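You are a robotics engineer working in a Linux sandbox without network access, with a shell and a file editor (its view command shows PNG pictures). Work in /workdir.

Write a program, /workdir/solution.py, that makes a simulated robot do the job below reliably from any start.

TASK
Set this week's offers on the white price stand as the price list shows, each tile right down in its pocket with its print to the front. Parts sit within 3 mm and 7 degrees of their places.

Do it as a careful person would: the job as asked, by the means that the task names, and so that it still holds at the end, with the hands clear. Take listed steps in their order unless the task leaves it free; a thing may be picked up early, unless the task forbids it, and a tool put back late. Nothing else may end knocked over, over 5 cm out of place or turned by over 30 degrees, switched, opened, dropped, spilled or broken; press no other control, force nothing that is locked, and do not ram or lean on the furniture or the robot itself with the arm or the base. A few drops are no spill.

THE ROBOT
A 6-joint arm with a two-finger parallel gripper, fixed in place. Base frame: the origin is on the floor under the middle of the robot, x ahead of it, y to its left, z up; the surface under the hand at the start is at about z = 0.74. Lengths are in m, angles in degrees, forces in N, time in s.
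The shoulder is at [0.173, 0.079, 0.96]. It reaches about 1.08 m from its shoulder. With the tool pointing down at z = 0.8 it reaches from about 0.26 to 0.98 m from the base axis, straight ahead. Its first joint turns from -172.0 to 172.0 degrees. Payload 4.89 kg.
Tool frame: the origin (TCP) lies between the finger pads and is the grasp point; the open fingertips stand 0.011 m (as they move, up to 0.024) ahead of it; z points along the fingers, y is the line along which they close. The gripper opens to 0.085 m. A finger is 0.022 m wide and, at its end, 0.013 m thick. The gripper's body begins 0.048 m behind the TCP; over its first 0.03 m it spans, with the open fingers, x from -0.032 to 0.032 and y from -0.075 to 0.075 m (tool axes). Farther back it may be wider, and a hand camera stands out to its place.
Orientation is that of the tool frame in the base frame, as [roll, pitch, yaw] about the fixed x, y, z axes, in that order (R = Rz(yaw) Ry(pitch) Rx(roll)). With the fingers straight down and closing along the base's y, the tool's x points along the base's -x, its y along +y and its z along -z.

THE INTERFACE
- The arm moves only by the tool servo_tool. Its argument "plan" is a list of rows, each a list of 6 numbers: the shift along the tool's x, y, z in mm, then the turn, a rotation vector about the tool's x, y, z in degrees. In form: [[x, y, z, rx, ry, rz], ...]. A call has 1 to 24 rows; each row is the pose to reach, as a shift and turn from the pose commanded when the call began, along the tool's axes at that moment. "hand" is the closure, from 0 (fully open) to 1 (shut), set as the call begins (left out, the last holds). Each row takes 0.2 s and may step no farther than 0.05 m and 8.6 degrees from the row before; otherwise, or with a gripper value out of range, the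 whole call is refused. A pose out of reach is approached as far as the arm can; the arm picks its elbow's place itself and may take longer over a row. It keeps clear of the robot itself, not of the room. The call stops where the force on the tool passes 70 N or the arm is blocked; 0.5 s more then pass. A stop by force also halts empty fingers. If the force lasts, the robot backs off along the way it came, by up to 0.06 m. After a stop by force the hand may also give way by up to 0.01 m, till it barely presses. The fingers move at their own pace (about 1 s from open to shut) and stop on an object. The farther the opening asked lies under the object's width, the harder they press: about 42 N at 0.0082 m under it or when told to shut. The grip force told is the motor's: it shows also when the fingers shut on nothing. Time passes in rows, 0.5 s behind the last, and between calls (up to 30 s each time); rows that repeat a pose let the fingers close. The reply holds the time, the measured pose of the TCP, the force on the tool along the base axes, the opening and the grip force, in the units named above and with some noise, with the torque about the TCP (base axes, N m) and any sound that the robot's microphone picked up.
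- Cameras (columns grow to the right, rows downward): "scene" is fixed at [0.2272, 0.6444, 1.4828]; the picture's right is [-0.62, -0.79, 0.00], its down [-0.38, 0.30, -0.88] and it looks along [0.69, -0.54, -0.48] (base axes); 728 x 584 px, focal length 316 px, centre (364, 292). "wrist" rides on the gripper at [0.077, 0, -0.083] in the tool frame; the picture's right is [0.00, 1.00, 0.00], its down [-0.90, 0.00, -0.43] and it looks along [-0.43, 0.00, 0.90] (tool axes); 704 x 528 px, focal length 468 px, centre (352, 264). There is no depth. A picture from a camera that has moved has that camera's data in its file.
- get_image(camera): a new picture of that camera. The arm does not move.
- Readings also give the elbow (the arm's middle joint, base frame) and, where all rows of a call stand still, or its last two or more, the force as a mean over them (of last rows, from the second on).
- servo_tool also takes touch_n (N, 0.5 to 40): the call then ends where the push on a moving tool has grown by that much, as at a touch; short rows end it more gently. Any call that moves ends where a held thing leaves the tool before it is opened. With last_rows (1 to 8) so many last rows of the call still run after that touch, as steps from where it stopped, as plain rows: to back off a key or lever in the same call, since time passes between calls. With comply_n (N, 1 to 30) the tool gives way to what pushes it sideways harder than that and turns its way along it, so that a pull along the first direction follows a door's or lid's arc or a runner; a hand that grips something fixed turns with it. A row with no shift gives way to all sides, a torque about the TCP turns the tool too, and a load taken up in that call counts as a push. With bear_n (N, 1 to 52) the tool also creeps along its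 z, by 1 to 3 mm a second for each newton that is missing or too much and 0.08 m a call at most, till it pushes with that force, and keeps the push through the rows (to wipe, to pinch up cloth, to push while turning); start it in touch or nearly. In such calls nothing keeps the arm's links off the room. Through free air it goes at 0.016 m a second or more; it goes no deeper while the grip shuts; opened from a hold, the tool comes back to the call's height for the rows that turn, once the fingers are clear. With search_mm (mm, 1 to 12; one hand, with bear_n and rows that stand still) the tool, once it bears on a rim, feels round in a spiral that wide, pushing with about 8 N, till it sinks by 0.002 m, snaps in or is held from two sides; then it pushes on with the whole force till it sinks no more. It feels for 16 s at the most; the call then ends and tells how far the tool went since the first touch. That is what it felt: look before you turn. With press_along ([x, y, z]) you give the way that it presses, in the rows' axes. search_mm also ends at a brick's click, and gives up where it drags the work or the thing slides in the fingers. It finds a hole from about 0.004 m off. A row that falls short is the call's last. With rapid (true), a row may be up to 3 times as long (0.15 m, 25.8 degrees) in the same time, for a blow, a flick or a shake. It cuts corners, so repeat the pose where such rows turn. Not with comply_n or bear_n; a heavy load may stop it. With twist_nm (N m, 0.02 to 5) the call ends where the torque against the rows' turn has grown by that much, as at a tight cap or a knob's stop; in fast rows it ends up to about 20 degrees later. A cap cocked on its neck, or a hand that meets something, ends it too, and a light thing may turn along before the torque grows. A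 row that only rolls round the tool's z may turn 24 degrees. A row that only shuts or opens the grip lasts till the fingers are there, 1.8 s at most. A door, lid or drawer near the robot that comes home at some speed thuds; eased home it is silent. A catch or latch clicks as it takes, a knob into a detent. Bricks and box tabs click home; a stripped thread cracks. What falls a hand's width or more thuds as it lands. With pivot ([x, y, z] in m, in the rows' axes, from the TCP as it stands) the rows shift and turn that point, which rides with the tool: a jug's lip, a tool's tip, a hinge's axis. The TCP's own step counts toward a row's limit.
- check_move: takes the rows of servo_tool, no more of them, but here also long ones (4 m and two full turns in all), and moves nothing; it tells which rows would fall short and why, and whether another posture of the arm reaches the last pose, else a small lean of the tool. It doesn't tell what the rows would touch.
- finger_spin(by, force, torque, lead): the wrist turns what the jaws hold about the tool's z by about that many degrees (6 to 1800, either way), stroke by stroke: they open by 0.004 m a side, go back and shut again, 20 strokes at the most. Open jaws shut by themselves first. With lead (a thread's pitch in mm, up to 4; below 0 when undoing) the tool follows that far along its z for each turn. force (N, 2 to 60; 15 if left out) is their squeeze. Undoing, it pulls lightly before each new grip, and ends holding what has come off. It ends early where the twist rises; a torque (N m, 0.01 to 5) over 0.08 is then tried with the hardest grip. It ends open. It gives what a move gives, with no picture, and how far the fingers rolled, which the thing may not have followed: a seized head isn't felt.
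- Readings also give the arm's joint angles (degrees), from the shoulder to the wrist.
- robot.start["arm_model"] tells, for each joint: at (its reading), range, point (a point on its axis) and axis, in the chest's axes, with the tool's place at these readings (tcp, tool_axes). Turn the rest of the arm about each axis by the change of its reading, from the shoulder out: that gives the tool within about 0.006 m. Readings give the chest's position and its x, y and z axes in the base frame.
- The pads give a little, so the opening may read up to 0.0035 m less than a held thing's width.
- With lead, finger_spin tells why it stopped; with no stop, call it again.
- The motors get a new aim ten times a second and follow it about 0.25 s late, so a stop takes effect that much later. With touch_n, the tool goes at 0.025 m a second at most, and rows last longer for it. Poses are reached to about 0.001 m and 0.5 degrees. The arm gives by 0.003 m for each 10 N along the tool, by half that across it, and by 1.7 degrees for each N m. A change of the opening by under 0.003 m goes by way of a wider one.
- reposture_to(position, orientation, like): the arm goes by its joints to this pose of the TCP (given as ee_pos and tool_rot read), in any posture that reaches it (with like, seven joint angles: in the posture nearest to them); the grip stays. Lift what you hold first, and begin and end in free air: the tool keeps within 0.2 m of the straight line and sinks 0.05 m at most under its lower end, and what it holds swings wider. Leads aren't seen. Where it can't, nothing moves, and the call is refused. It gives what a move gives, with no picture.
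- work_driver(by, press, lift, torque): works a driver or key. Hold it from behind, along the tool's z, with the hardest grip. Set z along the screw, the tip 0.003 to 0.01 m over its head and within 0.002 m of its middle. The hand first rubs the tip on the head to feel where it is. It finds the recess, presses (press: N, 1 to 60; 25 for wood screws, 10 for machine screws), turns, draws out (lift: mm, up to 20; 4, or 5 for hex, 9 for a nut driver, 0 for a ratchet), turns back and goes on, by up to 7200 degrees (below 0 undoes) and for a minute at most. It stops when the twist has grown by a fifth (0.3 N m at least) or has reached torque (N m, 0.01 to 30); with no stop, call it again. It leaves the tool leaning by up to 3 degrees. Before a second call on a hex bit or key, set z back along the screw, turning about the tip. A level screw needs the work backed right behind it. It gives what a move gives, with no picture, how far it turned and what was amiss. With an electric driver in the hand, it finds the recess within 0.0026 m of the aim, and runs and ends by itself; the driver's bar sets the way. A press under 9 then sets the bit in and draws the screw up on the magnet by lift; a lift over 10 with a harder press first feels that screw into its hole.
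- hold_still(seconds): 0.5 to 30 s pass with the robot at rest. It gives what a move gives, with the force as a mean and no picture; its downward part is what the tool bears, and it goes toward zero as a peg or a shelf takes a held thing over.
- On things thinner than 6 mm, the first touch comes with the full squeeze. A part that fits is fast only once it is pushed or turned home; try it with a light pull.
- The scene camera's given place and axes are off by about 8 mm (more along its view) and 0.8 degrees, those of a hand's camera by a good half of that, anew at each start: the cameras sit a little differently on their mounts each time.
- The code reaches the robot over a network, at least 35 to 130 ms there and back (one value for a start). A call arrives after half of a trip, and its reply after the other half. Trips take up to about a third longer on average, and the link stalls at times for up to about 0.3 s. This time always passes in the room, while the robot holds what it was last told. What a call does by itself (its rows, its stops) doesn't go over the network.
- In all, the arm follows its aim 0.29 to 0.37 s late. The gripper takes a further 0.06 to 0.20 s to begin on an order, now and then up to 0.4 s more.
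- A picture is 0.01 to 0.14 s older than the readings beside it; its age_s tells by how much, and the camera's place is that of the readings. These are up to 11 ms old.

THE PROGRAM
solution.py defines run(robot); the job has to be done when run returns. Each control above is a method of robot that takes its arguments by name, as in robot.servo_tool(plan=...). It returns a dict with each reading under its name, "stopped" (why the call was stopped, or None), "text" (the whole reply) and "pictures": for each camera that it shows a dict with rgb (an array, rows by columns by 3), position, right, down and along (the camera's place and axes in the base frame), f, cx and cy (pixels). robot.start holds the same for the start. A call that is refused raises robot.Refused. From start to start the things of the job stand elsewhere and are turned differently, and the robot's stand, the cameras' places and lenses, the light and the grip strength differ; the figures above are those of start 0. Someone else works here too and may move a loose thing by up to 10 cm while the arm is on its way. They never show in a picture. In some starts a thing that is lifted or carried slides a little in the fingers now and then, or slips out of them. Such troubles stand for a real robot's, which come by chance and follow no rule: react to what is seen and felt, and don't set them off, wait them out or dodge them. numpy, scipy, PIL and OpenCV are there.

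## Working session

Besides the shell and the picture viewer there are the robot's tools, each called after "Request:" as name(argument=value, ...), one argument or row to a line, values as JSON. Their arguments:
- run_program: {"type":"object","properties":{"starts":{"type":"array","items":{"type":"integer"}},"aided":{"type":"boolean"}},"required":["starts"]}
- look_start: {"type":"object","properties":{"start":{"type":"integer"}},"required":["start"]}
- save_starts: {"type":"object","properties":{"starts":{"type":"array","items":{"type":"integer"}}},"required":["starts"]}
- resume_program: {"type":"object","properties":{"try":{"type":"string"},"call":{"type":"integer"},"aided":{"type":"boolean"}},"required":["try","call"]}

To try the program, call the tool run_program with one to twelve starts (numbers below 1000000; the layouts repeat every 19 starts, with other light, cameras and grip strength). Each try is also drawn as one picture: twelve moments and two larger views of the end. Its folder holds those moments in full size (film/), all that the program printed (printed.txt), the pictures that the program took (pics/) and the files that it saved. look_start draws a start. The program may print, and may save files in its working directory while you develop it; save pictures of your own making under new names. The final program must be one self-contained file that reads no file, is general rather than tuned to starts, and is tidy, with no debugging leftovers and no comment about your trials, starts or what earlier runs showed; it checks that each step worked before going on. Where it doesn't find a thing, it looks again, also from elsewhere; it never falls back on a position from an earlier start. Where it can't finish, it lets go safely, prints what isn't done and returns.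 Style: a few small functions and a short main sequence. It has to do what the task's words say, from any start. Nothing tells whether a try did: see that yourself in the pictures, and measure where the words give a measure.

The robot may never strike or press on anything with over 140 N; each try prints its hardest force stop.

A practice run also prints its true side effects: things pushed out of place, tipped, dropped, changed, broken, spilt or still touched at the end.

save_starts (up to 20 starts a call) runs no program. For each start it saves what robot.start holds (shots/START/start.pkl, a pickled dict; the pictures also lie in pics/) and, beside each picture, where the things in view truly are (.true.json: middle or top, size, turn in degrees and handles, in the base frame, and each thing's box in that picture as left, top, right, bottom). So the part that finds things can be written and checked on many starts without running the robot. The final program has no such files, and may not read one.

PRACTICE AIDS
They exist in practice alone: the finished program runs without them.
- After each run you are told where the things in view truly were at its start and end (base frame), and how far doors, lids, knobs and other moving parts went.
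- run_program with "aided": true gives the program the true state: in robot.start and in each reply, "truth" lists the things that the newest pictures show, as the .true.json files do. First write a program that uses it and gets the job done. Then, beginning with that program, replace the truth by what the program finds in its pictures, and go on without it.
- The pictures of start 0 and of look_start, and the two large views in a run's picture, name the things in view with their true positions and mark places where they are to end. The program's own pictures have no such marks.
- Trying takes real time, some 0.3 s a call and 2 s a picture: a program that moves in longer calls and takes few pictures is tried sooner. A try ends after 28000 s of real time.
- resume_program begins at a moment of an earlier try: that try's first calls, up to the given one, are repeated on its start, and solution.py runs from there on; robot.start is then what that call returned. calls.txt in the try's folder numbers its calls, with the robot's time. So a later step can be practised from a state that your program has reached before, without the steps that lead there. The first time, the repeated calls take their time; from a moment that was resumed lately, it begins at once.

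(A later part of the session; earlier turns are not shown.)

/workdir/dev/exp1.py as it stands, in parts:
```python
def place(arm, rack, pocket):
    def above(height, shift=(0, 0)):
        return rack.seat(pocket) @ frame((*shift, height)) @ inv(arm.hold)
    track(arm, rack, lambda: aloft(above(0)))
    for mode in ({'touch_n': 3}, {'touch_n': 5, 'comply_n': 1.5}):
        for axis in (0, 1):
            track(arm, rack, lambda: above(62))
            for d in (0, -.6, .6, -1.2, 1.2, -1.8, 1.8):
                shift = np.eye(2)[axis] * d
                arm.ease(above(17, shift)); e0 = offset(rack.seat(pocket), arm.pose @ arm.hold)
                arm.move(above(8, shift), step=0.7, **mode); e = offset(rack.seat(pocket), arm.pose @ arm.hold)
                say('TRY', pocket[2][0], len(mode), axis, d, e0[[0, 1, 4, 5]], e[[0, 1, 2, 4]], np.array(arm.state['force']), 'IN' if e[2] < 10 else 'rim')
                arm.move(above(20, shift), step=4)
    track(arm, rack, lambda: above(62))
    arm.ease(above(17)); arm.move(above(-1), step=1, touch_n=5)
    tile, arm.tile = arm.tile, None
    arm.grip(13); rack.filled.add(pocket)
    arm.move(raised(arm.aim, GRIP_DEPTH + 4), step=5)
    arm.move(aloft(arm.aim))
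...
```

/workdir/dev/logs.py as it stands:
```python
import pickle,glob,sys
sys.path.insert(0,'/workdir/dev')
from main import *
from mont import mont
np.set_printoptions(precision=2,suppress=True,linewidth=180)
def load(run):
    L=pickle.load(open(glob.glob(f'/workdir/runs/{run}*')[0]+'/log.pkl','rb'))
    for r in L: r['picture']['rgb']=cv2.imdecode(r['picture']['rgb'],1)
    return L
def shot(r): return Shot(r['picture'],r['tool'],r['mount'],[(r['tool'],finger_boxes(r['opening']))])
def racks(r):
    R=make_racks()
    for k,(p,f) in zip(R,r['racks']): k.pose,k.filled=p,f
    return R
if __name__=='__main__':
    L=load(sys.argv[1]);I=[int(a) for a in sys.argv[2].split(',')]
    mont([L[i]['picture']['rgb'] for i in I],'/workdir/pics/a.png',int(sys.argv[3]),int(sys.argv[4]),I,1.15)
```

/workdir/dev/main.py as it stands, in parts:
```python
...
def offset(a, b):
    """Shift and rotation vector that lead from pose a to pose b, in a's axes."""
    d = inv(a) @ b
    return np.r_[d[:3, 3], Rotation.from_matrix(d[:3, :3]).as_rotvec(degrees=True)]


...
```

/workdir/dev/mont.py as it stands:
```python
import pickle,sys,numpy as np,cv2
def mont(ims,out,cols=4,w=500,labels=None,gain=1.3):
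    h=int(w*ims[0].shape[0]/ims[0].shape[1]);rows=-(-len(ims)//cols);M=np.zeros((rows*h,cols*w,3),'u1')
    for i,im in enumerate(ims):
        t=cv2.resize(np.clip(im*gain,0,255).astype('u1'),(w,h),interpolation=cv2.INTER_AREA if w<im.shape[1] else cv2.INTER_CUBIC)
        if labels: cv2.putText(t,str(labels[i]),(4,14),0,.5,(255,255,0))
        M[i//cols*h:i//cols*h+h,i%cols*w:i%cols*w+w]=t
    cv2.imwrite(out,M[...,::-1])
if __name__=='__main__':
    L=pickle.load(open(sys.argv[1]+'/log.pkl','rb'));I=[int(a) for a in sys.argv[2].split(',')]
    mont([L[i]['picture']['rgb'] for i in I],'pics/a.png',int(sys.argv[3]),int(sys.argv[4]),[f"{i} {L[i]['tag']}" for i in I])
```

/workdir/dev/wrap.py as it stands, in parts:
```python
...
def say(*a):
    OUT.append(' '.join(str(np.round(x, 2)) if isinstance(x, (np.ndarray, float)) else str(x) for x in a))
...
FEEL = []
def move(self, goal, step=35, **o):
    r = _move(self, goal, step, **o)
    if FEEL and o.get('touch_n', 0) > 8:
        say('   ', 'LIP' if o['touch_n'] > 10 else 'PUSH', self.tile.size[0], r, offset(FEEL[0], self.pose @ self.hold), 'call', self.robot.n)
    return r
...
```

Request:
run_program(
  starts=[26,27,28,29,30,42],
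)

```text
start 26: the program ran to its end; ended at 656 s after 292 calls; force stops 0; side effects: none; picture: runs/017_start26/film.png
truly, at the start (base frame, m): price stand middle [0.592, -0.113, 0.816], turned -96.0 degrees; six cans nameplate middle [0.521, 0.254, 0.822], turned -93.0 degrees; number one tile middle [0.514, -0.364, 0.822], turned -89.0 degrees; number two tile middle [0.467, -0.5, 0.78], turned -89.0 degrees; number nine tile middle [0.513, -0.319, 0.822], turned -89.0 degrees; mint water nameplate middle [0.471, 0.256, 0.78], turned -93.0 degrees; number three tile middle [0.464, -0.365, 0.78], turned -89.0 degrees; number eight tile middle [0.515, -0.409, 0.822], turned -89.0 degrees; green tea nameplate middle [0.515, 0.144, 0.822], turned -93.0 degrees; number four tile middle [0.516, -0.454, 0.822], turned -89.0 degrees; number five tile middle [0.466, -0.455, 0.78], turned -89.0 degrees; offer header middle [0.568, 0.196, 0.869], turned -93.0 degrees; number six tile middle [0.517, -0.499, 0.822], turned -89.0 degrees; number zero tile middle [0.465, -0.41, 0.78], turned -89.0 degrees; digit holder middle [0.501, -0.41, 0.774], turned -89.0 degrees; number seven tile middle [0.463, -0.32, 0.78], turned -89.0 degrees
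truly, at the end (base frame, m): price stand middle [0.592, -0.113, 0.816], turned -95.0 degrees; six cans nameplate middle [0.515, -0.019, 0.78], turned -95.0 degrees; number one tile middle [0.507, -0.097, 0.78], turned -96.0 degrees; number two tile middle [0.503, -0.138, 0.78], turned -95.0 degrees; number nine tile middle [0.498, -0.194, 0.78], turned -96.0 degrees; mint water nameplate middle [0.564, -0.024, 0.822], turned -95.0 degrees; number three tile middle [0.553, -0.143, 0.822], turned -96.0 degrees; number eight tile middle [0.547, -0.199, 0.822], turned -96.0 degrees; green tea nameplate middle [0.614, -0.028, 0.864], turned -95.0 degrees; number four tile middle [0.603, -0.148, 0.864], turned -95.0 degrees; number five tile middle [0.597, -0.203, 0.864], turned -95.0 degrees; offer header middle [0.656, -0.119, 0.911], turned -95.0 degrees; number seven tile middle [0.463, -0.32, 0.78], turned -89.0 degrees; jasmine tea nameplate middle [0.465, 0.146, 0.78], turned -93.0 degrees; number zero tile middle [0.465, -0.41, 0.78], turned -89.0 degrees; name holder middle [0.529, 0.198, 0.795], turned -93.0 degrees

start 27: the program ran to its end; ended at 640 s after 276 calls; force stops 0; side effects: none; picture: runs/017_start27/film.png
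truly, at the start (base frame, m): price stand middle [0.584, -0.159, 0.816], turned -93.0 degrees; six cans nameplate middle [0.551, 0.199, 0.822], turned -80.0 degrees; number one tile middle [0.559, -0.433, 0.822], turned -87.0 degrees; number two tile middle [0.516, -0.57, 0.78], turned -87.0 degrees; number nine tile middle [0.557, -0.388, 0.822], turned -87.0 degrees; mint water nameplate middle [0.502, 0.19, 0.78], turned -80.0 degrees; number three tile middle [0.509, -0.435, 0.78], turned -87.0 degrees; number eight tile middle [0.561, -0.478, 0.822], turned -87.0 degrees; green tea nameplate middle [0.571, 0.09, 0.822], turned -80.0 degrees; number four tile middle [0.564, -0.523, 0.822], turned -87.0 degrees; number five tile middle [0.514, -0.525, 0.78], turned -87.0 degrees; offer header middle [0.61, 0.153, 0.869], turned -80.0 degrees; name holder middle [0.572, 0.146, 0.795], turned -80.0 degrees; jasmine tea nameplate middle [0.521, 0.081, 0.78], turned -80.0 degrees; thumb nut middle [0.508, 0.355, 0.747], turned 90.0 degrees; pegboard panel middle [0.669, 0.42, 0.8], turned -90.0 degrees
truly, at the end (base frame, m): price stand middle [0.584, -0.159, 0.816], turned -93.0 degrees; six cans nameplate middle [0.503, -0.068, 0.78], turned -93.0 degrees; number one tile middle [0.499, -0.146, 0.78], turned -93.0 degrees; number two tile middle [0.496, -0.187, 0.78], turned -93.0 degrees; number nine tile middle [0.493, -0.243, 0.78], turned -93.0 degrees; mint water nameplate middle [0.553, -0.07, 0.822], turned -93.0 degrees; number three tile middle [0.546, -0.19, 0.822], turned -93.0 degrees; number eight tile middle [0.543, -0.246, 0.822], turned -93.0 degrees; green tea nameplate middle [0.603, -0.073, 0.864], turned -93.0 degrees; number four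 tile middle [0.596, -0.193, 0.864], turned -93.0 degrees; number five tile middle [0.593, -0.249, 0.864], turned -93.0 degrees; offer header middle [0.648, -0.162, 0.911], turned -93.0 degrees; jasmine tea nameplate middle [0.521, 0.081, 0.78], turned -80.0 degrees; number seven tile middle [0.507, -0.39, 0.78], turned -87.0 degrees; name holder middle [0.572, 0.146, 0.795], turned -80.0 degrees; number zero tile middle [0.511, -0.48, 0.78], turned -87.0 degrees

start 28: the program ran to its end; ended at 633 s after 276 calls; force stops 0; side effects: none; picture: runs/017_start28/film.png
truly, at the start (base frame, m): price stand middle [0.561, -0.222, 0.816], turned -96.0 degrees; six cans nameplate middle [0.518, 0.157, 0.822], turned -98.0 degrees; number one tile middle [0.646, -0.503, 0.822], turned -90.0 degrees; number two tile middle [0.596, -0.639, 0.78], turned -90.0 degrees; number nine tile middle [0.646, -0.458, 0.822], turned -90.0 degrees; mint water nameplate middle [0.468, 0.164, 0.78], turned -98.0 degrees; number three tile middle [0.596, -0.504, 0.78], turned -90.0 degrees; number eight tile middle [0.646, -0.548, 0.822], turned -90.0 degrees; green tea nameplate middle [0.503, 0.048, 0.822], turned -98.0 degrees; number four tile middle [0.646, -0.593, 0.822], turned -90.0 degrees; number five tile middle [0.596, -0.594, 0.78], turned -90.0 degrees; offer header middle [0.56, 0.096, 0.869], turned -98.0 degrees; jasmine tea nameplate middle [0.454, 0.055, 0.78], turned -98.0 degrees; name holder middle [0.521, 0.101, 0.795], turned -98.0 degrees; number seven tile middle [0.596, -0.459, 0.78], turned -90.0 degrees; price list middle [0.897, -0.42, 0.953], turned -90.0 degrees
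truly, at the end (base frame, m): price stand middle [0.561, -0.222, 0.816], turned -96.0 degrees; six cans nameplate middle [0.485, -0.128, 0.78], turned -96.0 degrees; number one tile middle [0.477, -0.206, 0.78], turned -96.0 degrees; number two tile middle [0.473, -0.248, 0.78], turned -96.0 degrees; number nine tile middle [0.467, -0.303, 0.78], turned -96.0 degrees; mint water nameplate middle [0.534, -0.133, 0.822], turned -96.0 degrees; number three tile middle [0.523, -0.252, 0.822], turned -96.0 degrees; number eight tile middle [0.517, -0.308, 0.822], turned -96.0 degrees; green tea nameplate middle [0.584, -0.138, 0.864], turned -96.0 degrees; number four tile middle [0.572, -0.257, 0.864], turned -96.0 degrees; number five tile middle [0.567, -0.313, 0.864], turned -96.0 degrees; offer header middle [0.625, -0.229, 0.911], turned -96.0 degrees; jasmine tea nameplate middle [0.454, 0.055, 0.78], turned -98.0 degrees; number seven tile middle [0.596, -0.459, 0.78], turned -90.0 degrees; name holder middle [0.521, 0.101, 0.795], turned -98.0 degrees

start 29: the program ran to its end; ended at 664 s after 284 calls; force stops 0; side effects: none; picture: runs/017_start29/film.png
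truly, at the start (base frame, m): price stand middle [0.674, -0.272, 0.816], turned -96.0 degrees; six cans nameplate middle [0.662, 0.105, 0.822], turned -83.0 degrees; number one tile middle [0.726, -0.541, 0.822], turned -116.0 degrees; number two tile middle [0.623, -0.64, 0.78], turned -116.0 degrees; number nine tile middle [0.746, -0.5, 0.822], turned -116.0 degrees; mint water nameplate middle [0.613, 0.098, 0.78], turned -83.0 degrees; number three tile middle [0.682, -0.519, 0.78], turned -116.0 degrees; number eight tile middle [0.707, -0.581, 0.822], turned -116.0 degrees; green tea nameplate middle [0.676, -0.005, 0.822], turned -83.0 degrees; number four tile middle [0.687, -0.622, 0.822], turned -116.0 degrees; number five tile middle [0.642, -0.6, 0.78], turned -116.0 degrees; offer header middle [0.719, 0.056, 0.869], turned -83.0 degrees; jasmine tea nameplate middle [0.627, -0.011, 0.78], turned -83.0 degrees; name holder middle [0.68, 0.051, 0.795], turned -83.0 degrees
truly, at the end (base frame, m): price stand middle [0.674, -0.272, 0.816], turned -96.0 degrees; six cans nameplate middle [0.598, -0.178, 0.78], turned -96.0 degrees; number one tile middle [0.59, -0.255, 0.78], turned -96.0 degrees; number two tile middle [0.586, -0.298, 0.78], turned -96.0 degrees; number nine tile middle [0.58, -0.353, 0.78], turned -96.0 degrees; mint water nameplate middle [0.647, -0.183, 0.822], turned -96.0 degrees; number three tile middle [0.636, -0.302, 0.822], turned -96.0 degrees; number eight tile middle [0.63, -0.358, 0.822], turned -95.0 degrees; green tea nameplate middle [0.697, -0.187, 0.864], turned -96.0 degrees; number four tile middle [0.685, -0.307, 0.864], turned -96.0 degrees; number five tile middle [0.68, -0.363, 0.864], turned -96.0 degrees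; offer header middle [0.738, -0.279, 0.911], turned -96.0 degrees; jasmine tea nameplate middle [0.627, -0.011, 0.78], turned -83.0 degrees; number seven tile middle [0.702, -0.479, 0.78], turned -116.0 degrees; number zero tile middle [0.662, -0.559, 0.78], turned -116.0 degrees

start 30: the program ran to its end; ended at 684 s after 300 calls; force stops 0; side effects: none; picture: runs/017_start30/film.png
truly, at the start (base frame, m): price stand middle [0.466, -0.333, 0.816], turned -90.0 degrees; six cans nameplate middle [0.518, 0.024, 0.822], turned -108.0 degrees; number one tile middle [0.592, -0.613, 0.822], turned -108.0 degrees; number two tile middle [0.503, -0.725, 0.78], turned -108.0 degrees; number nine tile middle [0.606, -0.57, 0.822], turned -108.0 degrees; mint water nameplate middle [0.471, 0.04, 0.78], turned -108.0 degrees; number three tile middle [0.545, -0.597, 0.78], turned -108.0 degrees; number eight tile middle [0.578, -0.655, 0.822], turned -108.0 degrees; green tea nameplate middle [0.485, -0.08, 0.822], turned -108.0 degrees; number four tile middle [0.564, -0.698, 0.822], turned -108.0 degrees; number five tile middle [0.517, -0.682, 0.78], turned -108.0 degrees; offer header middle [0.549, -0.043, 0.869], turned -108.0 degrees
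truly, at the end (base frame, m): price stand middle [0.466, -0.333, 0.816], turned -90.0 degrees; six cans nameplate middle [0.381, -0.246, 0.78], turned -90.0 degrees; number one tile middle [0.381, -0.324, 0.78], turned -90.0 degrees; number two tile middle [0.38, -0.366, 0.78], turned -90.0 degrees; number nine tile middle [0.38, -0.422, 0.78], turned -90.0 degrees; mint water nameplate middle [0.43, -0.246, 0.822], turned -90.0 degrees; number three tile middle [0.43, -0.366, 0.822], turned -90.0 degrees; number eight tile middle [0.43, -0.422, 0.822], turned -90.0 degrees; green tea nameplate middle [0.481, -0.246, 0.864], turned -90.0 degrees; number four tile middle [0.48, -0.366, 0.864], turned -90.0 degrees; number five tile middle [0.48, -0.422, 0.864], turned -90.0 degrees; offer header middle [0.53, -0.333, 0.911], turned -90.0 degrees; jasmine tea nameplate middle [0.437, -0.065, 0.78], turned -108.0 degrees; number seven tile middle [0.559, -0.554, 0.78], turned -108.0 degrees

start 42: the program ran to its end; ended at 633 s after 276 calls; force stops 0; side effects: none; picture: runs/017_start42/film.png
truly, at the start (base frame, m): price stand middle [0.488, -0.306, 0.816], turned 170.0 degrees; six cans nameplate middle [0.564, 0.019, 0.822], turned -105.0 degrees; number one tile middle [0.532, -0.544, 0.822], turned -74.0 degrees; number two tile middle [0.522, -0.687, 0.78], turned -74.0 degrees; number nine tile middle [0.52, -0.501, 0.822], turned -74.0 degrees; mint water nameplate middle [0.516, 0.032, 0.78], turned -105.0 degrees; number three tile middle [0.484, -0.558, 0.78], turned -74.0 degrees; number eight tile middle [0.545, -0.587, 0.822], turned -74.0 degrees; green tea nameplate middle [0.536, -0.088, 0.822], turned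 -105.0 degrees; number four tile middle [0.558, -0.63, 0.822], turned -74.0 degrees; number five tile middle [0.51, -0.644, 0.78], turned -74.0 degrees; offer header middle [0.598, -0.048, 0.869], turned -105.0 degrees; number seven tile middle [0.472, -0.515, 0.78], turned -74.0 degrees; number zero tile middle [0.497, -0.601, 0.78], turned -74.0 degrees; digit holder middle [0.532, -0.591, 0.774], turned -74.0 degrees; number six tile middle [0.57, -0.673, 0.822], turned -74.0 degrees
truly, at the end (base frame, m): price stand middle [0.488, -0.306, 0.816], turned 170.0 degrees; six cans nameplate middle [0.588, -0.236, 0.78], turned 170.0 degrees; number one tile middle [0.512, -0.222, 0.78], turned 170.0 degrees; number two tile middle [0.471, -0.215, 0.78], turned 170.0 degrees; number nine tile middle [0.415, -0.205, 0.78], turned 170.0 degrees; mint water nameplate middle [0.579, -0.285, 0.822], turned 170.0 degrees; number three tile middle [0.462, -0.264, 0.822], turned 170.0 degrees; number eight tile middle [0.407, -0.255, 0.822], turned 170.0 degrees; green tea nameplate middle [0.571, -0.334, 0.864], turned 170.0 degrees; number four tile middle [0.453, -0.313, 0.864], turned 170.0 degrees; number five tile middle [0.398, -0.304, 0.864], turned 170.0 degrees; offer header middle [0.477, -0.369, 0.911], turned 170.0 degrees; jasmine tea nameplate middle [0.487, -0.075, 0.78], turned -105.0 degrees; name holder middle [0.561, -0.037, 0.795], turned -105.0 degrees; price list middle [0.789, -0.455, 0.953], turned -91.0 degrees
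```

```bash
cd /workdir; cat > dev/st.py <<'E'
import sys,glob,re,numpy as np
for d in sorted(glob.glob(f'/workdir/runs/{sys.argv[1]}*')):
    T=open(d+'/out.txt').read().split('\n')
    P=[l for l in T if 'PUSH' in l or 'LIP' in l]
    def v(l): return [float(x) for x in l.split('[')[1].split(']')[0].split()]
    s=''
    for l in P:
        z=v(l)[2]
        s+= (f' {z-14:+.1f}' if abs(z-14)>1 else ' .') if 'LIP' in l else (f'/{z:.1f}' if z<2 else f'/FAIL{z:.1f}')
    q=[float(l.split()[-1]) for l in T if 'fit_rack' in l and 'stand' in l][8:]
    qh=[float(l.split()[-1]) for l in T if 'fit_rack' in l and 'stand' not in l]
    print(d.split('/')[-1],s,'| q',min(q,default=0),min(qh,default=0), [l for l in T if 'TROUBLE' in l or '  stop' in l])
E
python3 dev/st.py 017; grep -h PUSH runs/017*/out.txt | awk '{print}' | grep -v '\[ *-\?[0-9.]* \+-\?[0-9.]* \+-\?0\.' 
```

```text
017_start26  ./-0.1 ./0.1 ./0.1 ./-0.2 ./0.1 ./0.1 ./-0.0 ./FAIL14.0 ./-0.2 ./0.1 ./0.0 ./FAIL14.3 ./0.1 | q 0.74 0.85 []
017_start27  ./0.0 ./0.1 ./-0.1 ./-0.1 ./0.1 ./-0.0 ./-0.1 ./-0.0 ./0.1 ./-0.0 ./-0.1 | q 0.85 0.86 []
017_start28  ./-0.3 ./-0.0 ./0.0 ./-0.0 ./-0.2 ./-0.2 ./0.1 ./-0.1 ./0.1 ./-0.0 ./0.0 | q 0.82 0.86 []
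017_start29  ./0.1 ./-0.2 ./-0.2 ./-0.1 ./-0.1 ./-0.2 ./0.1 ./0.0 ./-0.2 ./-0.1 ./FAIL13.6 ./-0.2 | q 0.73 0.81 []
017_start30  ./-0.4 ./0.1 ./-0.1 ./-0.0 ./FAIL11.7 ./-0.1 ./0.1 ./-0.0 ./0.0 ./0.0 ./FAIL11.4 ./0.0 ./FAIL11.8 ./-0.3 | q 0.74 0.75 []
017_start42  ./-0.3 +3.0/0.0 ./-0.0 +3.9/0.1 ./-0.0 +4.4/-0.3 ./0.3 ./0.0 ./-0.1 ./0.1 ./-0.0 | q 0.86 0.86 []
    PUSH 170.0 False [-0.51  1.22 14.    0.3   0.2   0.16] call 202
    PUSH 96.0 False [ 0.04  1.39 14.3   0.1   0.    0.44] call 278
    PUSH 96.0 False [ 0.48  2.53 13.6   0.2  -0.2  -0.07] call 270
    PUSH 34.0 False [-0.51 -0.47 11.7  -0.1   0.2  -0.04] call 137
    PUSH 96.0 False [-0.16 -0.43 11.4  -0.2   0.2   0.08] call 256
    PUSH 96.0 False [-0.47 -0.05 11.8  -0.3  -0.1  -0.19] call 286
```

```bash
cd /workdir; python3 - <<'E'
w=open('dev/wrap.py').read()
w=w.replace("""    if FEEL and o.get('touch_n', 0) > 8:""","""    if FEEL: say('      mv', step, o, 'goal', offset(FEEL[0], goal @ self.hold)[:3], 'aim', offset(FEEL[0], self.aim @ self.hold)[:3], 'at', offset(FEEL[0], self.pose @ self.hold), np.array(self.state['force']))
    if FEEL and o.get('touch_n', 0) > 8:""")
open('dev/wrap.py','w').write(w)
E
cat dev/main.py dev/wrap.py > solution.py; grep -B4 -A4 "call 270" runs/017_start29/out.txt; sed -n 262,274p runs/017_start29/calls.txt
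```

```text
  fit_rack 31 name  [-0.43  0.23  0.1 ] 0.94
  pick 31 the nameplate for step 3, -86 mm from the middle
  fit_rack 32 stand [ 0.11  0.06 -0.05] 0.73
    LIP 96.0 False [-0.27 -3.28 14.   -0.1  -0.2  -0.07] call 266
    PUSH 96.0 False [ 0.48  2.53 13.6   0.2  -0.2  -0.07] call 270
    LIP 96.0 False [ 0.33 -2.91 13.9   0.2  -0.2  -0.07] call 274
    PUSH 96.0 False [-1.06 -0.14 -0.2   0.2  -0.2  -0.07] call 278
262 618.5 s servo_tool
263 618.6 s get_image
264 623.7 s servo_tool
265 625.3 s servo_tool
266 630.3 s servo_tool
267 631.5 s servo_tool
268 633.0 s servo_tool
269 634.6 s servo_tool
270 636.9 s servo_tool
271 638.4 s servo_tool
272 639.9 s servo_tool
273 641.5 s servo_tool
274 643.9 s servo_tool
```

Request:
run_program(
  starts=[29],
)

```text
start 29: the program ran to its end; ended at 644 s after 276 calls; force stops 0; side effects: none; picture: runs/018_start29/film.png
truly, at the start (base frame, m): price stand middle [0.674, -0.272, 0.816], turned -96.0 degrees; six cans nameplate middle [0.662, 0.105, 0.822], turned -83.0 degrees; number one tile middle [0.726, -0.541, 0.822], turned -116.0 degrees; number two tile middle [0.623, -0.64, 0.78], turned -116.0 degrees; number nine tile middle [0.746, -0.5, 0.822], turned -116.0 degrees; mint water nameplate middle [0.613, 0.098, 0.78], turned -83.0 degrees; number three tile middle [0.682, -0.519, 0.78], turned -116.0 degrees; number eight tile middle [0.707, -0.581, 0.822], turned -116.0 degrees; green tea nameplate middle [0.676, -0.005, 0.822], turned -83.0 degrees; number four tile middle [0.687, -0.622, 0.822], turned -116.0 degrees; number five tile middle [0.642, -0.6, 0.78], turned -116.0 degrees; offer header middle [0.719, 0.056, 0.869], turned -83.0 degrees; jasmine tea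 nameplate middle [0.627, -0.011, 0.78], turned -83.0 degrees; name holder middle [0.68, 0.051, 0.795], turned -83.0 degrees
truly, at the end (base frame, m): price stand middle [0.674, -0.272, 0.816], turned -96.0 degrees; six cans nameplate middle [0.598, -0.178, 0.78], turned -96.0 degrees; number one tile middle [0.59, -0.255, 0.78], turned -96.0 degrees; number two tile middle [0.586, -0.297, 0.78], turned -96.0 degrees; number nine tile middle [0.58, -0.353, 0.78], turned -96.0 degrees; mint water nameplate middle [0.647, -0.183, 0.822], turned -96.0 degrees; number three tile middle [0.636, -0.303, 0.822], turned -96.0 degrees; number eight tile middle [0.63, -0.358, 0.822], turned -96.0 degrees; green tea nameplate middle [0.697, -0.188, 0.864], turned -96.0 degrees; number four tile middle [0.685, -0.307, 0.864], turned -96.0 degrees; number five tile middle [0.68, -0.363, 0.864], turned -96.0 degrees; offer header middle [0.738, -0.278, 0.911], turned -96.0 degrees; jasmine tea nameplate middle [0.627, -0.011, 0.78], turned -83.0 degrees; number seven tile middle [0.701, -0.478, 0.78], turned -116.0 degrees; number zero tile middle [0.661, -0.559, 0.78], turned -116.0 degrees
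```

```bash
cd /workdir; grep "mv\|pick" runs/018_start29/out.txt | sed "s/{'touch_n': //; s/  */ /g" | tail -48
```

```text
 pick 21 the digit for step 3, +34 mm from the middle
 mv 5 4} goal [ 0. -5. 38.] aim [ 0. -5. 38.] at [ 0. -3.55 37.2 -0.2 0.2 0.04] [ 0.5 -0.5 -0.4]
 mv 2.5 4} goal [ 0. -5. 32.] aim [ 0. -5. 32.] at [ 0.76 -4.08 31.1 -0.2 0.2 0.04] [1.4 0. 0.3]
 mv 1.3 12} goal [ 0. -5. 6.] aim [ 0.12 -4.86 14.12] at [ 1.21 -4.55 14.1 -0.2 0.1 0.04] [ 1. -0.5 1.1]
 mv 35 {} goal [ 0. -5. 22.] aim [ 0. -5. 22.] at [ 0.69 -4.39 21.3 -0.2 0.2 0.04] [0. 0.1 0. ]
 mv 5 4} goal [ 0. 0. 22.5] aim [ 0. -0. 22.5] at [ 0.38 0.61 21.9 -0.2 0.2 0.04] [ 0.3 -0.1 -0.7]
 mv 2.5 4} goal [ 0. 0. 16.5] aim [ 0. -0. 16.5] at [ 0.4 1.41 15.9 -0.2 0.2 0.04] [0.4 0.5 0.1]
 mv 1.3 9} goal [ 0. 0. -3.] aim [ 0. -0. -3.] at [-0.52 -0.21 -0.3 -0. 0. 0.14] [-0.9 1.9 8.4]
 pick 23 the digit for step 3, +90 mm from the middle
 mv 5 4} goal [-0. -5. 38.] aim [-0. -5. 38.] at [ 0. -5.12 37.2 -0.1 0. -0.04] [-0.3 -0.4 -0.1]
 mv 2.5 4} goal [-0. -5. 32.] aim [-0. -5. 32.] at [-0.68 -4.38 31.9 -0.1 0. -0.04] [ 0.5 -0.1 -0.2]
 mv 1.3 12} goal [-0. -5. 6.] aim [-0.08 -4.91 13.99] at [ 0.2 -6.01 14. -0.1 -0.1 -0.04] [ 0.3 0.7 -0.1]
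 mv 35 {} goal [-0. -5. 22.] aim [-0. -5. 22.] at [ 0. -6.12 21.5 -0.1 0. -0.04] [ 0.7 0.3 -1. ]
 mv 5 4} goal [ 0. 0. 22.5] aim [ 0. 0. 22.5] at [ 0.13 -0.48 22. -0.1 0. -0.04] [ 0.1 -0.1 -0.6]
 mv 2.5 4} goal [ 0. 0. 16.5] aim [ 0. 0. 16.5] at [ 0.14 -0.58 16.9 -0.1 0. -0.04] [ 0.4 -0.2 -0.6]
 mv 1.3 9} goal [ 0. 0. -3.] aim [ 0. 0. -3.] at [ 0.18 0.02 0. -0.1 -0.1 -0.04] [-1.3 1.3 7.1]
 pick 25 the header for step 4, +0 mm from the middle
 mv 5 4} goal [-0. -5. 38.] aim [ 0. -5. 38.] at [-1.21 -4.5 38. -0. 0.1 0.11] [-0.8 -0.7 -0.5]
 mv 2.5 4} goal [-0. -5. 32.] aim [ 0. -5. 32.] at [-0.28 -4.71 32.4 -0. 0.1 0.11] [-0.1 0.7 -0.1]
 mv 1.3 12} goal [-0. -5. 6.] aim [-0.02 -4.96 14.1 ] at [ 0.35 -4.48 14.1 0. -0.2 0.11] [ 0.5 -1.2 1.6]
 mv 35 {} goal [-0. -5. 22.] aim [-0. -5. 22.] at [-0.51 -5.15 21.8 0. -0.1 0.01] [ 0.1 0.7 -1.7]
 mv 5 4} goal [ 0. 0. 22.5] aim [ 0. 0. 22.5] at [ 0.66 0.29 22.6 0. -0.1 0.01] [ 0.5 -0.2 -0.5]
 mv 2.5 4} goal [ 0. 0. 16.5] aim [ 0. -0. 16.5] at [-0.46 0.38 16.2 0. -0.1 0.01] [ 0.5 -0.4 -0.6]
 mv 1.3 9} goal [ 0. 0. -3.] aim [ 0. -0. -3.] at [-0.41 -0.47 0.2 -0.3 -0.1 0.01] [-2.3 2.1 3. ]
 pick 27 the nameplate for step 1, -86 mm from the middle
 mv 5 4} goal [-0. -5. 38.] aim [-0. -5. 38.] at [-1.01 -4.82 37.4 -0.1 0.1 0.33] [-0.4 -0.5 -0.6]
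 mv 2.5 4} goal [-0. -5. 32.] aim [-0. -5. 32.] at [-0.49 -4.06 31.5 -0.1 0.1 0.33] [ 0.6 1. -1.3]
 mv 1.3 12} goal [-0. -5. 6.] aim [-0.05 -4.87 13.98] at [ 1.58 -5.49 14. 0. -0.2 0.23] [ 0.3 -0.2 0.5]
 mv 35 {} goal [-0. -5. 22.] aim [-0. -5. 22.] at [ 0.36 -5.3 22.2 0. -0.1 0.23] [ 0.3 -0.2 -1.5]
 mv 5 4} goal [ 0. 0. 22.5] aim [ 0. 0. 22.5] at [-0.39 -0.96 22. 0. -0.1 0.23] [ 0.5 -0.3 -0.2]
 mv 2.5 4} goal [ 0. 0. 16.5] aim [ 0. 0. 16.5] at [ 0.21 0.11 15.9 0.1 -0.1 0.23] [ 0.6 -0.4 -0.2]
 mv 1.3 9} goal [ 0. 0. -3.] aim [ 0. 0. -3.] at [ 0.25 -0.29 -0.2 0. -0.1 0.23] [-1.2 1.9 4. ]
 pick 29 the nameplate for step 2, -86 mm from the middle
 mv 5 4} goal [-0. -5. 38.] aim [ 0. -5. 38.] at [ 1.04 -3.72 37.5 -0.3 -0. 0.11] [ 0.1 0.3 -0.4]
 mv 2.5 4} goal [-0. -5. 32.] aim [-0. -5. 32.] at [-0.62 -4.18 32.3 -0.3 -0. 0.11] [ 0.3 -0.1 -0.4]
 mv 1.3 12} goal [-0. -5. 6.] aim [-0.08 -4.86 14.1 ] at [-0.59 -5.3 14.1 -0.1 -0.1 0.01] [ 0.7 -0.1 0.9]
 mv 35 {} goal [-0. -5. 22.] aim [-0. -5. 22.] at [-0.11 -7.16 22. -0.1 -0.1 0.01] [0. 0.7 0.1]
 mv 5 4} goal [-0. 0. 22.5] aim [-0. 0. 22.5] at [ 0.53 -1.47 22.4 -0.1 -0.1 0.01] [-0.3 0.1 -0.7]
 mv 2.5 4} goal [-0. 0. 16.5] aim [-0. 0. 16.5] at [-0.11 -1.13 17.1 -0.1 -0.1 0.01] [0.4 0.3 0.2]
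 mv 1.3 9} goal [-0. 0. -3.] aim [-0. 0. -3.] at [ 0.24 -0.59 0. -0.1 -0.1 0.01] [-0.5 0.6 5. ]
 pick 31 the nameplate for step 3, -86 mm from the middle
 mv 5 4} goal [ 0. -5. 38.] aim [ 0. -5. 38.] at [ 1.02 -6.48 38.3 -0.1 -0.1 0.27] [-0.1 0.3 -0.8]
 mv 2.5 4} goal [ 0. -5. 32.] aim [ 0. -5. 32.] at [ 0.47 -6.04 32.9 -0.1 -0.1 0.27] [-0.1 -0.8 -0.5]
 mv 1.3 12} goal [ 0. -5. 6.] aim [ 0.04 -5.11 13.87] at [-0.79 -3.54 13.9 -0.1 -0. 0.27] [-0.4 -0.2 0.7]
 mv 35 {} goal [ 0. -5. 22.] aim [ 0. -5. 22.] at [-0.03 -4.08 21. -0.1 -0.1 0.27] [ 0.7 -0.8 -0.3]
 mv 5 4} goal [ 0. -0. 22.5] aim [ 0. -0. 22.5] at [-0.96 0.15 22. -0.1 -0.1 0.27] [ 0. -0.2 -2. ]
 mv 2.5 4} goal [ 0. -0. 16.5] aim [ 0. -0. 16.5] at [-0.54 -0.01 16.1 -0.1 -0.1 0.27] [-0.3 -0.1 -1.1]
 mv 1.3 9} goal [ 0. -0. -3.] aim [-0.04 0.01 0.1 ] at [-0.01 -0.34 0.1 -0.1 -0. 0.17] [-0.8 -0.1 0.4]
```

```bash
cd /workdir; sed -i "/if FEEL: say('      mv'/d" dev/wrap.py; cat dev/main.py dev/wrap.py > solution.py
```

```text
(no output)
```

Request:
run_program(
  starts=[1,20],
)

```text
start 1: the program ran to its end; ended at 622 s after 279 calls; force stops 0; side effects: none; picture: runs/019_start1/film.png
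truly, at the start (base frame, m): price stand middle [0.621, -0.166, 0.816], turned -87.0 degrees; six cans nameplate middle [0.692, 0.218, 0.822], turned -88.0 degrees; number one tile middle [0.671, -0.457, 0.822], turned -88.0 degrees; number two tile middle [0.625, -0.594, 0.78], turned -88.0 degrees; number nine tile middle [0.67, -0.412, 0.822], turned -88.0 degrees; mint water nameplate middle [0.642, 0.217, 0.78], turned -88.0 degrees; number three tile middle [0.621, -0.459, 0.78], turned -88.0 degrees; number eight tile middle [0.672, -0.502, 0.822], turned -88.0 degrees; green tea nameplate middle [0.696, 0.108, 0.822], turned -88.0 degrees; number four tile middle [0.674, -0.547, 0.822], turned -88.0 degrees; number five tile middle [0.624, -0.549, 0.78], turned -88.0 degrees; offer header middle [0.744, 0.165, 0.869], turned -88.0 degrees; jasmine tea nameplate middle [0.646, 0.107, 0.78], turned -88.0 degrees; name holder middle [0.705, 0.164, 0.795], turned -88.0 degrees
truly, at the end (base frame, m): price stand middle [0.621, -0.166, 0.816], turned -87.0 degrees; six cans nameplate middle [0.545, -0.084, 0.785], turned -87.0 degrees; number one tile middle [0.533, -0.163, 0.78], turned -87.0 degrees; number two tile middle [0.555, -0.182, 0.778], turned -177.0 degrees; number nine tile middle [0.54, -0.261, 0.78], turned -87.0 degrees; mint water nameplate middle [0.515, -0.451, 0.788], turned 144.0 degrees; number three tile middle [0.587, -0.202, 0.822], turned -87.0 degrees; number eight tile middle [0.59, -0.257, 0.822], turned -87.0 degrees; green tea nameplate middle [0.63, -0.08, 0.864], turned -87.0 degrees; number four tile middle [0.637, -0.199, 0.864], turned -87.0 degrees; number five tile middle [0.64, -0.255, 0.864], turned -87.0 degrees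; offer header middle [0.685, -0.162, 0.911], turned -87.0 degrees; number seven tile middle [0.62, -0.414, 0.78], turned -88.0 degrees; jasmine tea nameplate middle [0.646, 0.107, 0.78], turned -88.0 degrees; number zero tile middle [0.623, -0.504, 0.78], turned -88.0 degrees
TROUBLE the digit for step 1, +34 mm from the middle it slipped out of the fingers 59 [ 540. -202. 1028.]
TROUBLE the nameplate for step 1, -86 mm from the middle it slipped out of the fingers 217 [526. -84. 848.]
TROUBLE the nameplate for step 2, -86 mm from the middle it slipped out of the fingers 244 [ 528. -547. 1136.]

start 20: the program ran to its end; ended at 650 s after 290 calls; force stops 0; side effects: none; picture: runs/019_start20/film.png
truly, at the start (base frame, m): price stand middle [0.621, -0.166, 0.816], turned -87.0 degrees; six cans nameplate middle [0.692, 0.218, 0.822], turned -88.0 degrees; number one tile middle [0.671, -0.457, 0.822], turned -88.0 degrees; number two tile middle [0.625, -0.594, 0.78], turned -88.0 degrees; number nine tile middle [0.67, -0.412, 0.822], turned -88.0 degrees; mint water nameplate middle [0.642, 0.217, 0.78], turned -88.0 degrees; number three tile middle [0.621, -0.459, 0.78], turned -88.0 degrees; number eight tile middle [0.672, -0.502, 0.822], turned -88.0 degrees; green tea nameplate middle [0.696, 0.108, 0.822], turned -88.0 degrees; number four tile middle [0.674, -0.547, 0.822], turned -88.0 degrees; number five tile middle [0.624, -0.549, 0.78], turned -88.0 degrees; offer header middle [0.744, 0.165, 0.869], turned -88.0 degrees; number seven tile middle [0.62, -0.414, 0.78], turned -88.0 degrees; price list middle [0.947, -0.37, 0.953], turned -90.0 degrees; jasmine tea nameplate middle [0.646, 0.107, 0.78], turned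 -88.0 degrees
truly, at the end (base frame, m): price stand middle [0.621, -0.166, 0.816], turned -87.0 degrees; six cans nameplate middle [0.53, -0.084, 0.78], turned -87.0 degrees; number one tile middle [0.534, -0.163, 0.78], turned -87.0 degrees; number two tile middle [0.536, -0.205, 0.78], turned -87.0 degrees; number nine tile middle [0.539, -0.261, 0.78], turned -87.0 degrees; mint water nameplate middle [0.58, -0.082, 0.822], turned -87.0 degrees; number three tile middle [0.586, -0.202, 0.822], turned -87.0 degrees; number eight tile middle [0.589, -0.258, 0.822], turned -87.0 degrees; green tea nameplate middle [0.629, -0.079, 0.864], turned -87.0 degrees; number four tile middle [0.636, -0.199, 0.864], turned -87.0 degrees; number five tile middle [0.623, -0.555, 0.779], turned -88.0 degrees; offer header middle [0.684, -0.163, 0.911], turned -87.0 degrees; number seven tile middle [0.62, -0.414, 0.78], turned -89.0 degrees; jasmine tea nameplate middle [0.646, 0.107, 0.78], turned -88.0 degrees; number zero tile middle [0.622, -0.504, 0.78], turned -89.0 degrees
TROUBLE the digit for step 3, +90 mm from the middle it slipped out of the fingers 172 [ 623. -547. 1030.]
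```

```bash
cd /workdir; python3 dev/st.py 019; grep -B5 -A3 TROUBLE runs/019_start1/out.txt | cut -c1-150; grep -B3 -A1 TROUBLE runs/019_start20/out.txt; sed -n '55,60p;213,218p;236,245p' runs/019_start1/calls.txt; sed -n 168,173p runs/019_start20/calls.txt; python3 - <<'E'
import sys; sys.path.insert(0,'dev')
from logs import *
for n in ('019_start1','019_start20'):
    L=load(n); print([(i,r['call']) for i,r in enumerate(L) if r['opening']>80 and i>10])
E
```

```text
019_start1  ./-0.2 ./0.2 ./-0.1 ./-0.1 +1.6/0.1 ./-0.2 ./0.5 ./-0.1 | q 0.7 0.88 ['TROUBLE the digit for step 1, +34 mm from the middle it slipped out of the fingers 59', '  stop 60 stopped in row 1: the held thing left the tool; the commanded pose is now the measured one [ 0.1 -0.7 -0.1]', '  stop 217 stopped in row 15: the held thing left the tool; the commanded pose is now the measured on [ 0.5 -0.9 -0.6]', 'TROUBLE the nameplate for step 1, -86 mm from the middle it slipped out of the fingers 217', '  stop 244 stopped in row 11: the held thing left the tool; the commanded pose is now the measured on [-0.7 -0.1 -0.2]', 'TROUBLE the nameplate for step 2, -86 mm from the middle it slipped out of the fingers 244']
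019_start20  ./-0.3 ./-0.2 ./-0.2 ./-0.1 +5.1/-0.1 ./-0.0 +5.3/FAIL11.4 ./FAIL13.2 ./-0.1 +4.6/-0.1 +11.1/-0.3 ./0.1 | q 0.8 0.85 ['  stop 172 stopped in row 7: the held thing left the tool; the commanded pose is now the measured one [1.3 0.  0.2]', 'TROUBLE the digit for step 3, +90 mm from the middle it slipped out of the fingers 172']
  fit_rack 12 stand [-0.05  0.04  0.01] 0.91
    LIP 34.0 False [ 0.6  -4.91 14.2  -0.2  -0.2   0.1 ] call 41
    PUSH 34.0 False [ 0.66 -0.3  -0.2  -0.2  -0.2   0.1 ] call 45
  fit_rack 13 digit [ 0.08  0.25 -0.05] 0.91
  pick 13 the digit for step 1, +34 mm from the middle
TROUBLE the digit for step 1, +34 mm from the middle it slipped out of the fingers 59
  stop 60 stopped in row 1: the held thing left the tool; the commanded pose is now the measured one [ 0.1 -0.7 -0.1]
  fit_rack 17 digit [-0.02  0.    0.09] 0.9
  pick 17 the digit for step 1, +90 mm from the middle
--
    PUSH 170.0 True [-0.71  0.16  0.5  -0.2   0.2  -0.05] call 200
  fit_rack 29 name  [ 0.03  0.01 -0.04] 0.96
  pick 29 the nameplate for step 1, -86 mm from the middle
  fit_rack 30 stand [0.73 0.43 0.  ] 0.82
  stop 217 stopped in row 15: the held thing left the tool; the commanded pose is now the measured on [ 0.5 -0.9 -0.6]
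TROUBLE the nameplate for step 1, -86 mm from the middle it slipped out of the fingers 217
  fit_rack 34 name  [ 0.09 -0.01  0.03] 0.96
  pick 34 the nameplate for step 2, -86 mm from the middle
  fit_rack 35 stand [-0.32 -0.3  -0.02] 0.7
  stop 244 stopped in row 11: the held thing left the tool; the commanded pose is now the measured on [-0.7 -0.1 -0.2]
TROUBLE the nameplate for step 2, -86 mm from the middle it slipped out of the fingers 244
  fit_rack 41 name  [-0.1  -0.02  0.03] 0.98
  pick 41 the nameplate for step 3, -86 mm from the middle
  fit_rack 42 stand [-0.09 -0.01 -0.03] 0.79
    PUSH 34.0 True [ 0.13  1.01 -0.    0.   -0.1   0.24] call 159
  fit_rack 23 digit [-0.04  0.14 -0.11] 0.93
  stop 172 stopped in row 7: the held thing left the tool; the commanded pose is now the measured one [1.3 0.  0.2]
TROUBLE the digit for step 3, +90 mm from the middle it slipped out of the fingers 172
  fit_rack 27 name  [ 0.11  0.27 -0.04] 0.85
55 130.3 s servo_tool
56 131.8 s servo_tool
57 133.3 s servo_tool
58 135.4 s servo_tool
59 138.7 s servo_tool
60 139.4 s servo_tool
213 480.5 s servo_tool
214 483.4 s servo_tool
215 483.4 s get_image
216 489.1 s servo_tool
217 492.9 s servo_tool
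218 495.0 s servo_tool
236 534.4 s servo_tool
237 536.5 s servo_tool
238 539.2 s servo_tool
239 539.2 s get_image
240 542.5 s servo_tool
241 542.6 s get_image
242 545.5 s servo_tool
243 545.5 s get_image
244 548.5 s servo_tool
245 550.2 s servo_tool
168 392.8 s servo_tool
169 395.5 s servo_tool
170 397.0 s servo_tool
171 398.6 s servo_tool
172 400.7 s servo_tool
173 401.9 s servo_tool
[(14, 63), (15, 65), (16, 67), (31, 221), (32, 223), (33, 225), (38, 248), (39, 250), (40, 252), (43, 279)]
[(24, 176), (25, 178), (26, 180), (35, 290)]
```

```bash
cd /workdir; python3 - <<'E'
import sys; sys.path.insert(0,'dev')
from logs import *
A=load('019_start1');B=load('019_start20')
mont([A[i]['picture']['rgb'] for i in (14,15,16,31,32,33,38,39,40)]+[B[i]['picture']['rgb'] for i in (24,25,26)],'pics/a.png',3,600,None,1.15)
E
```

```text
(no output)
```

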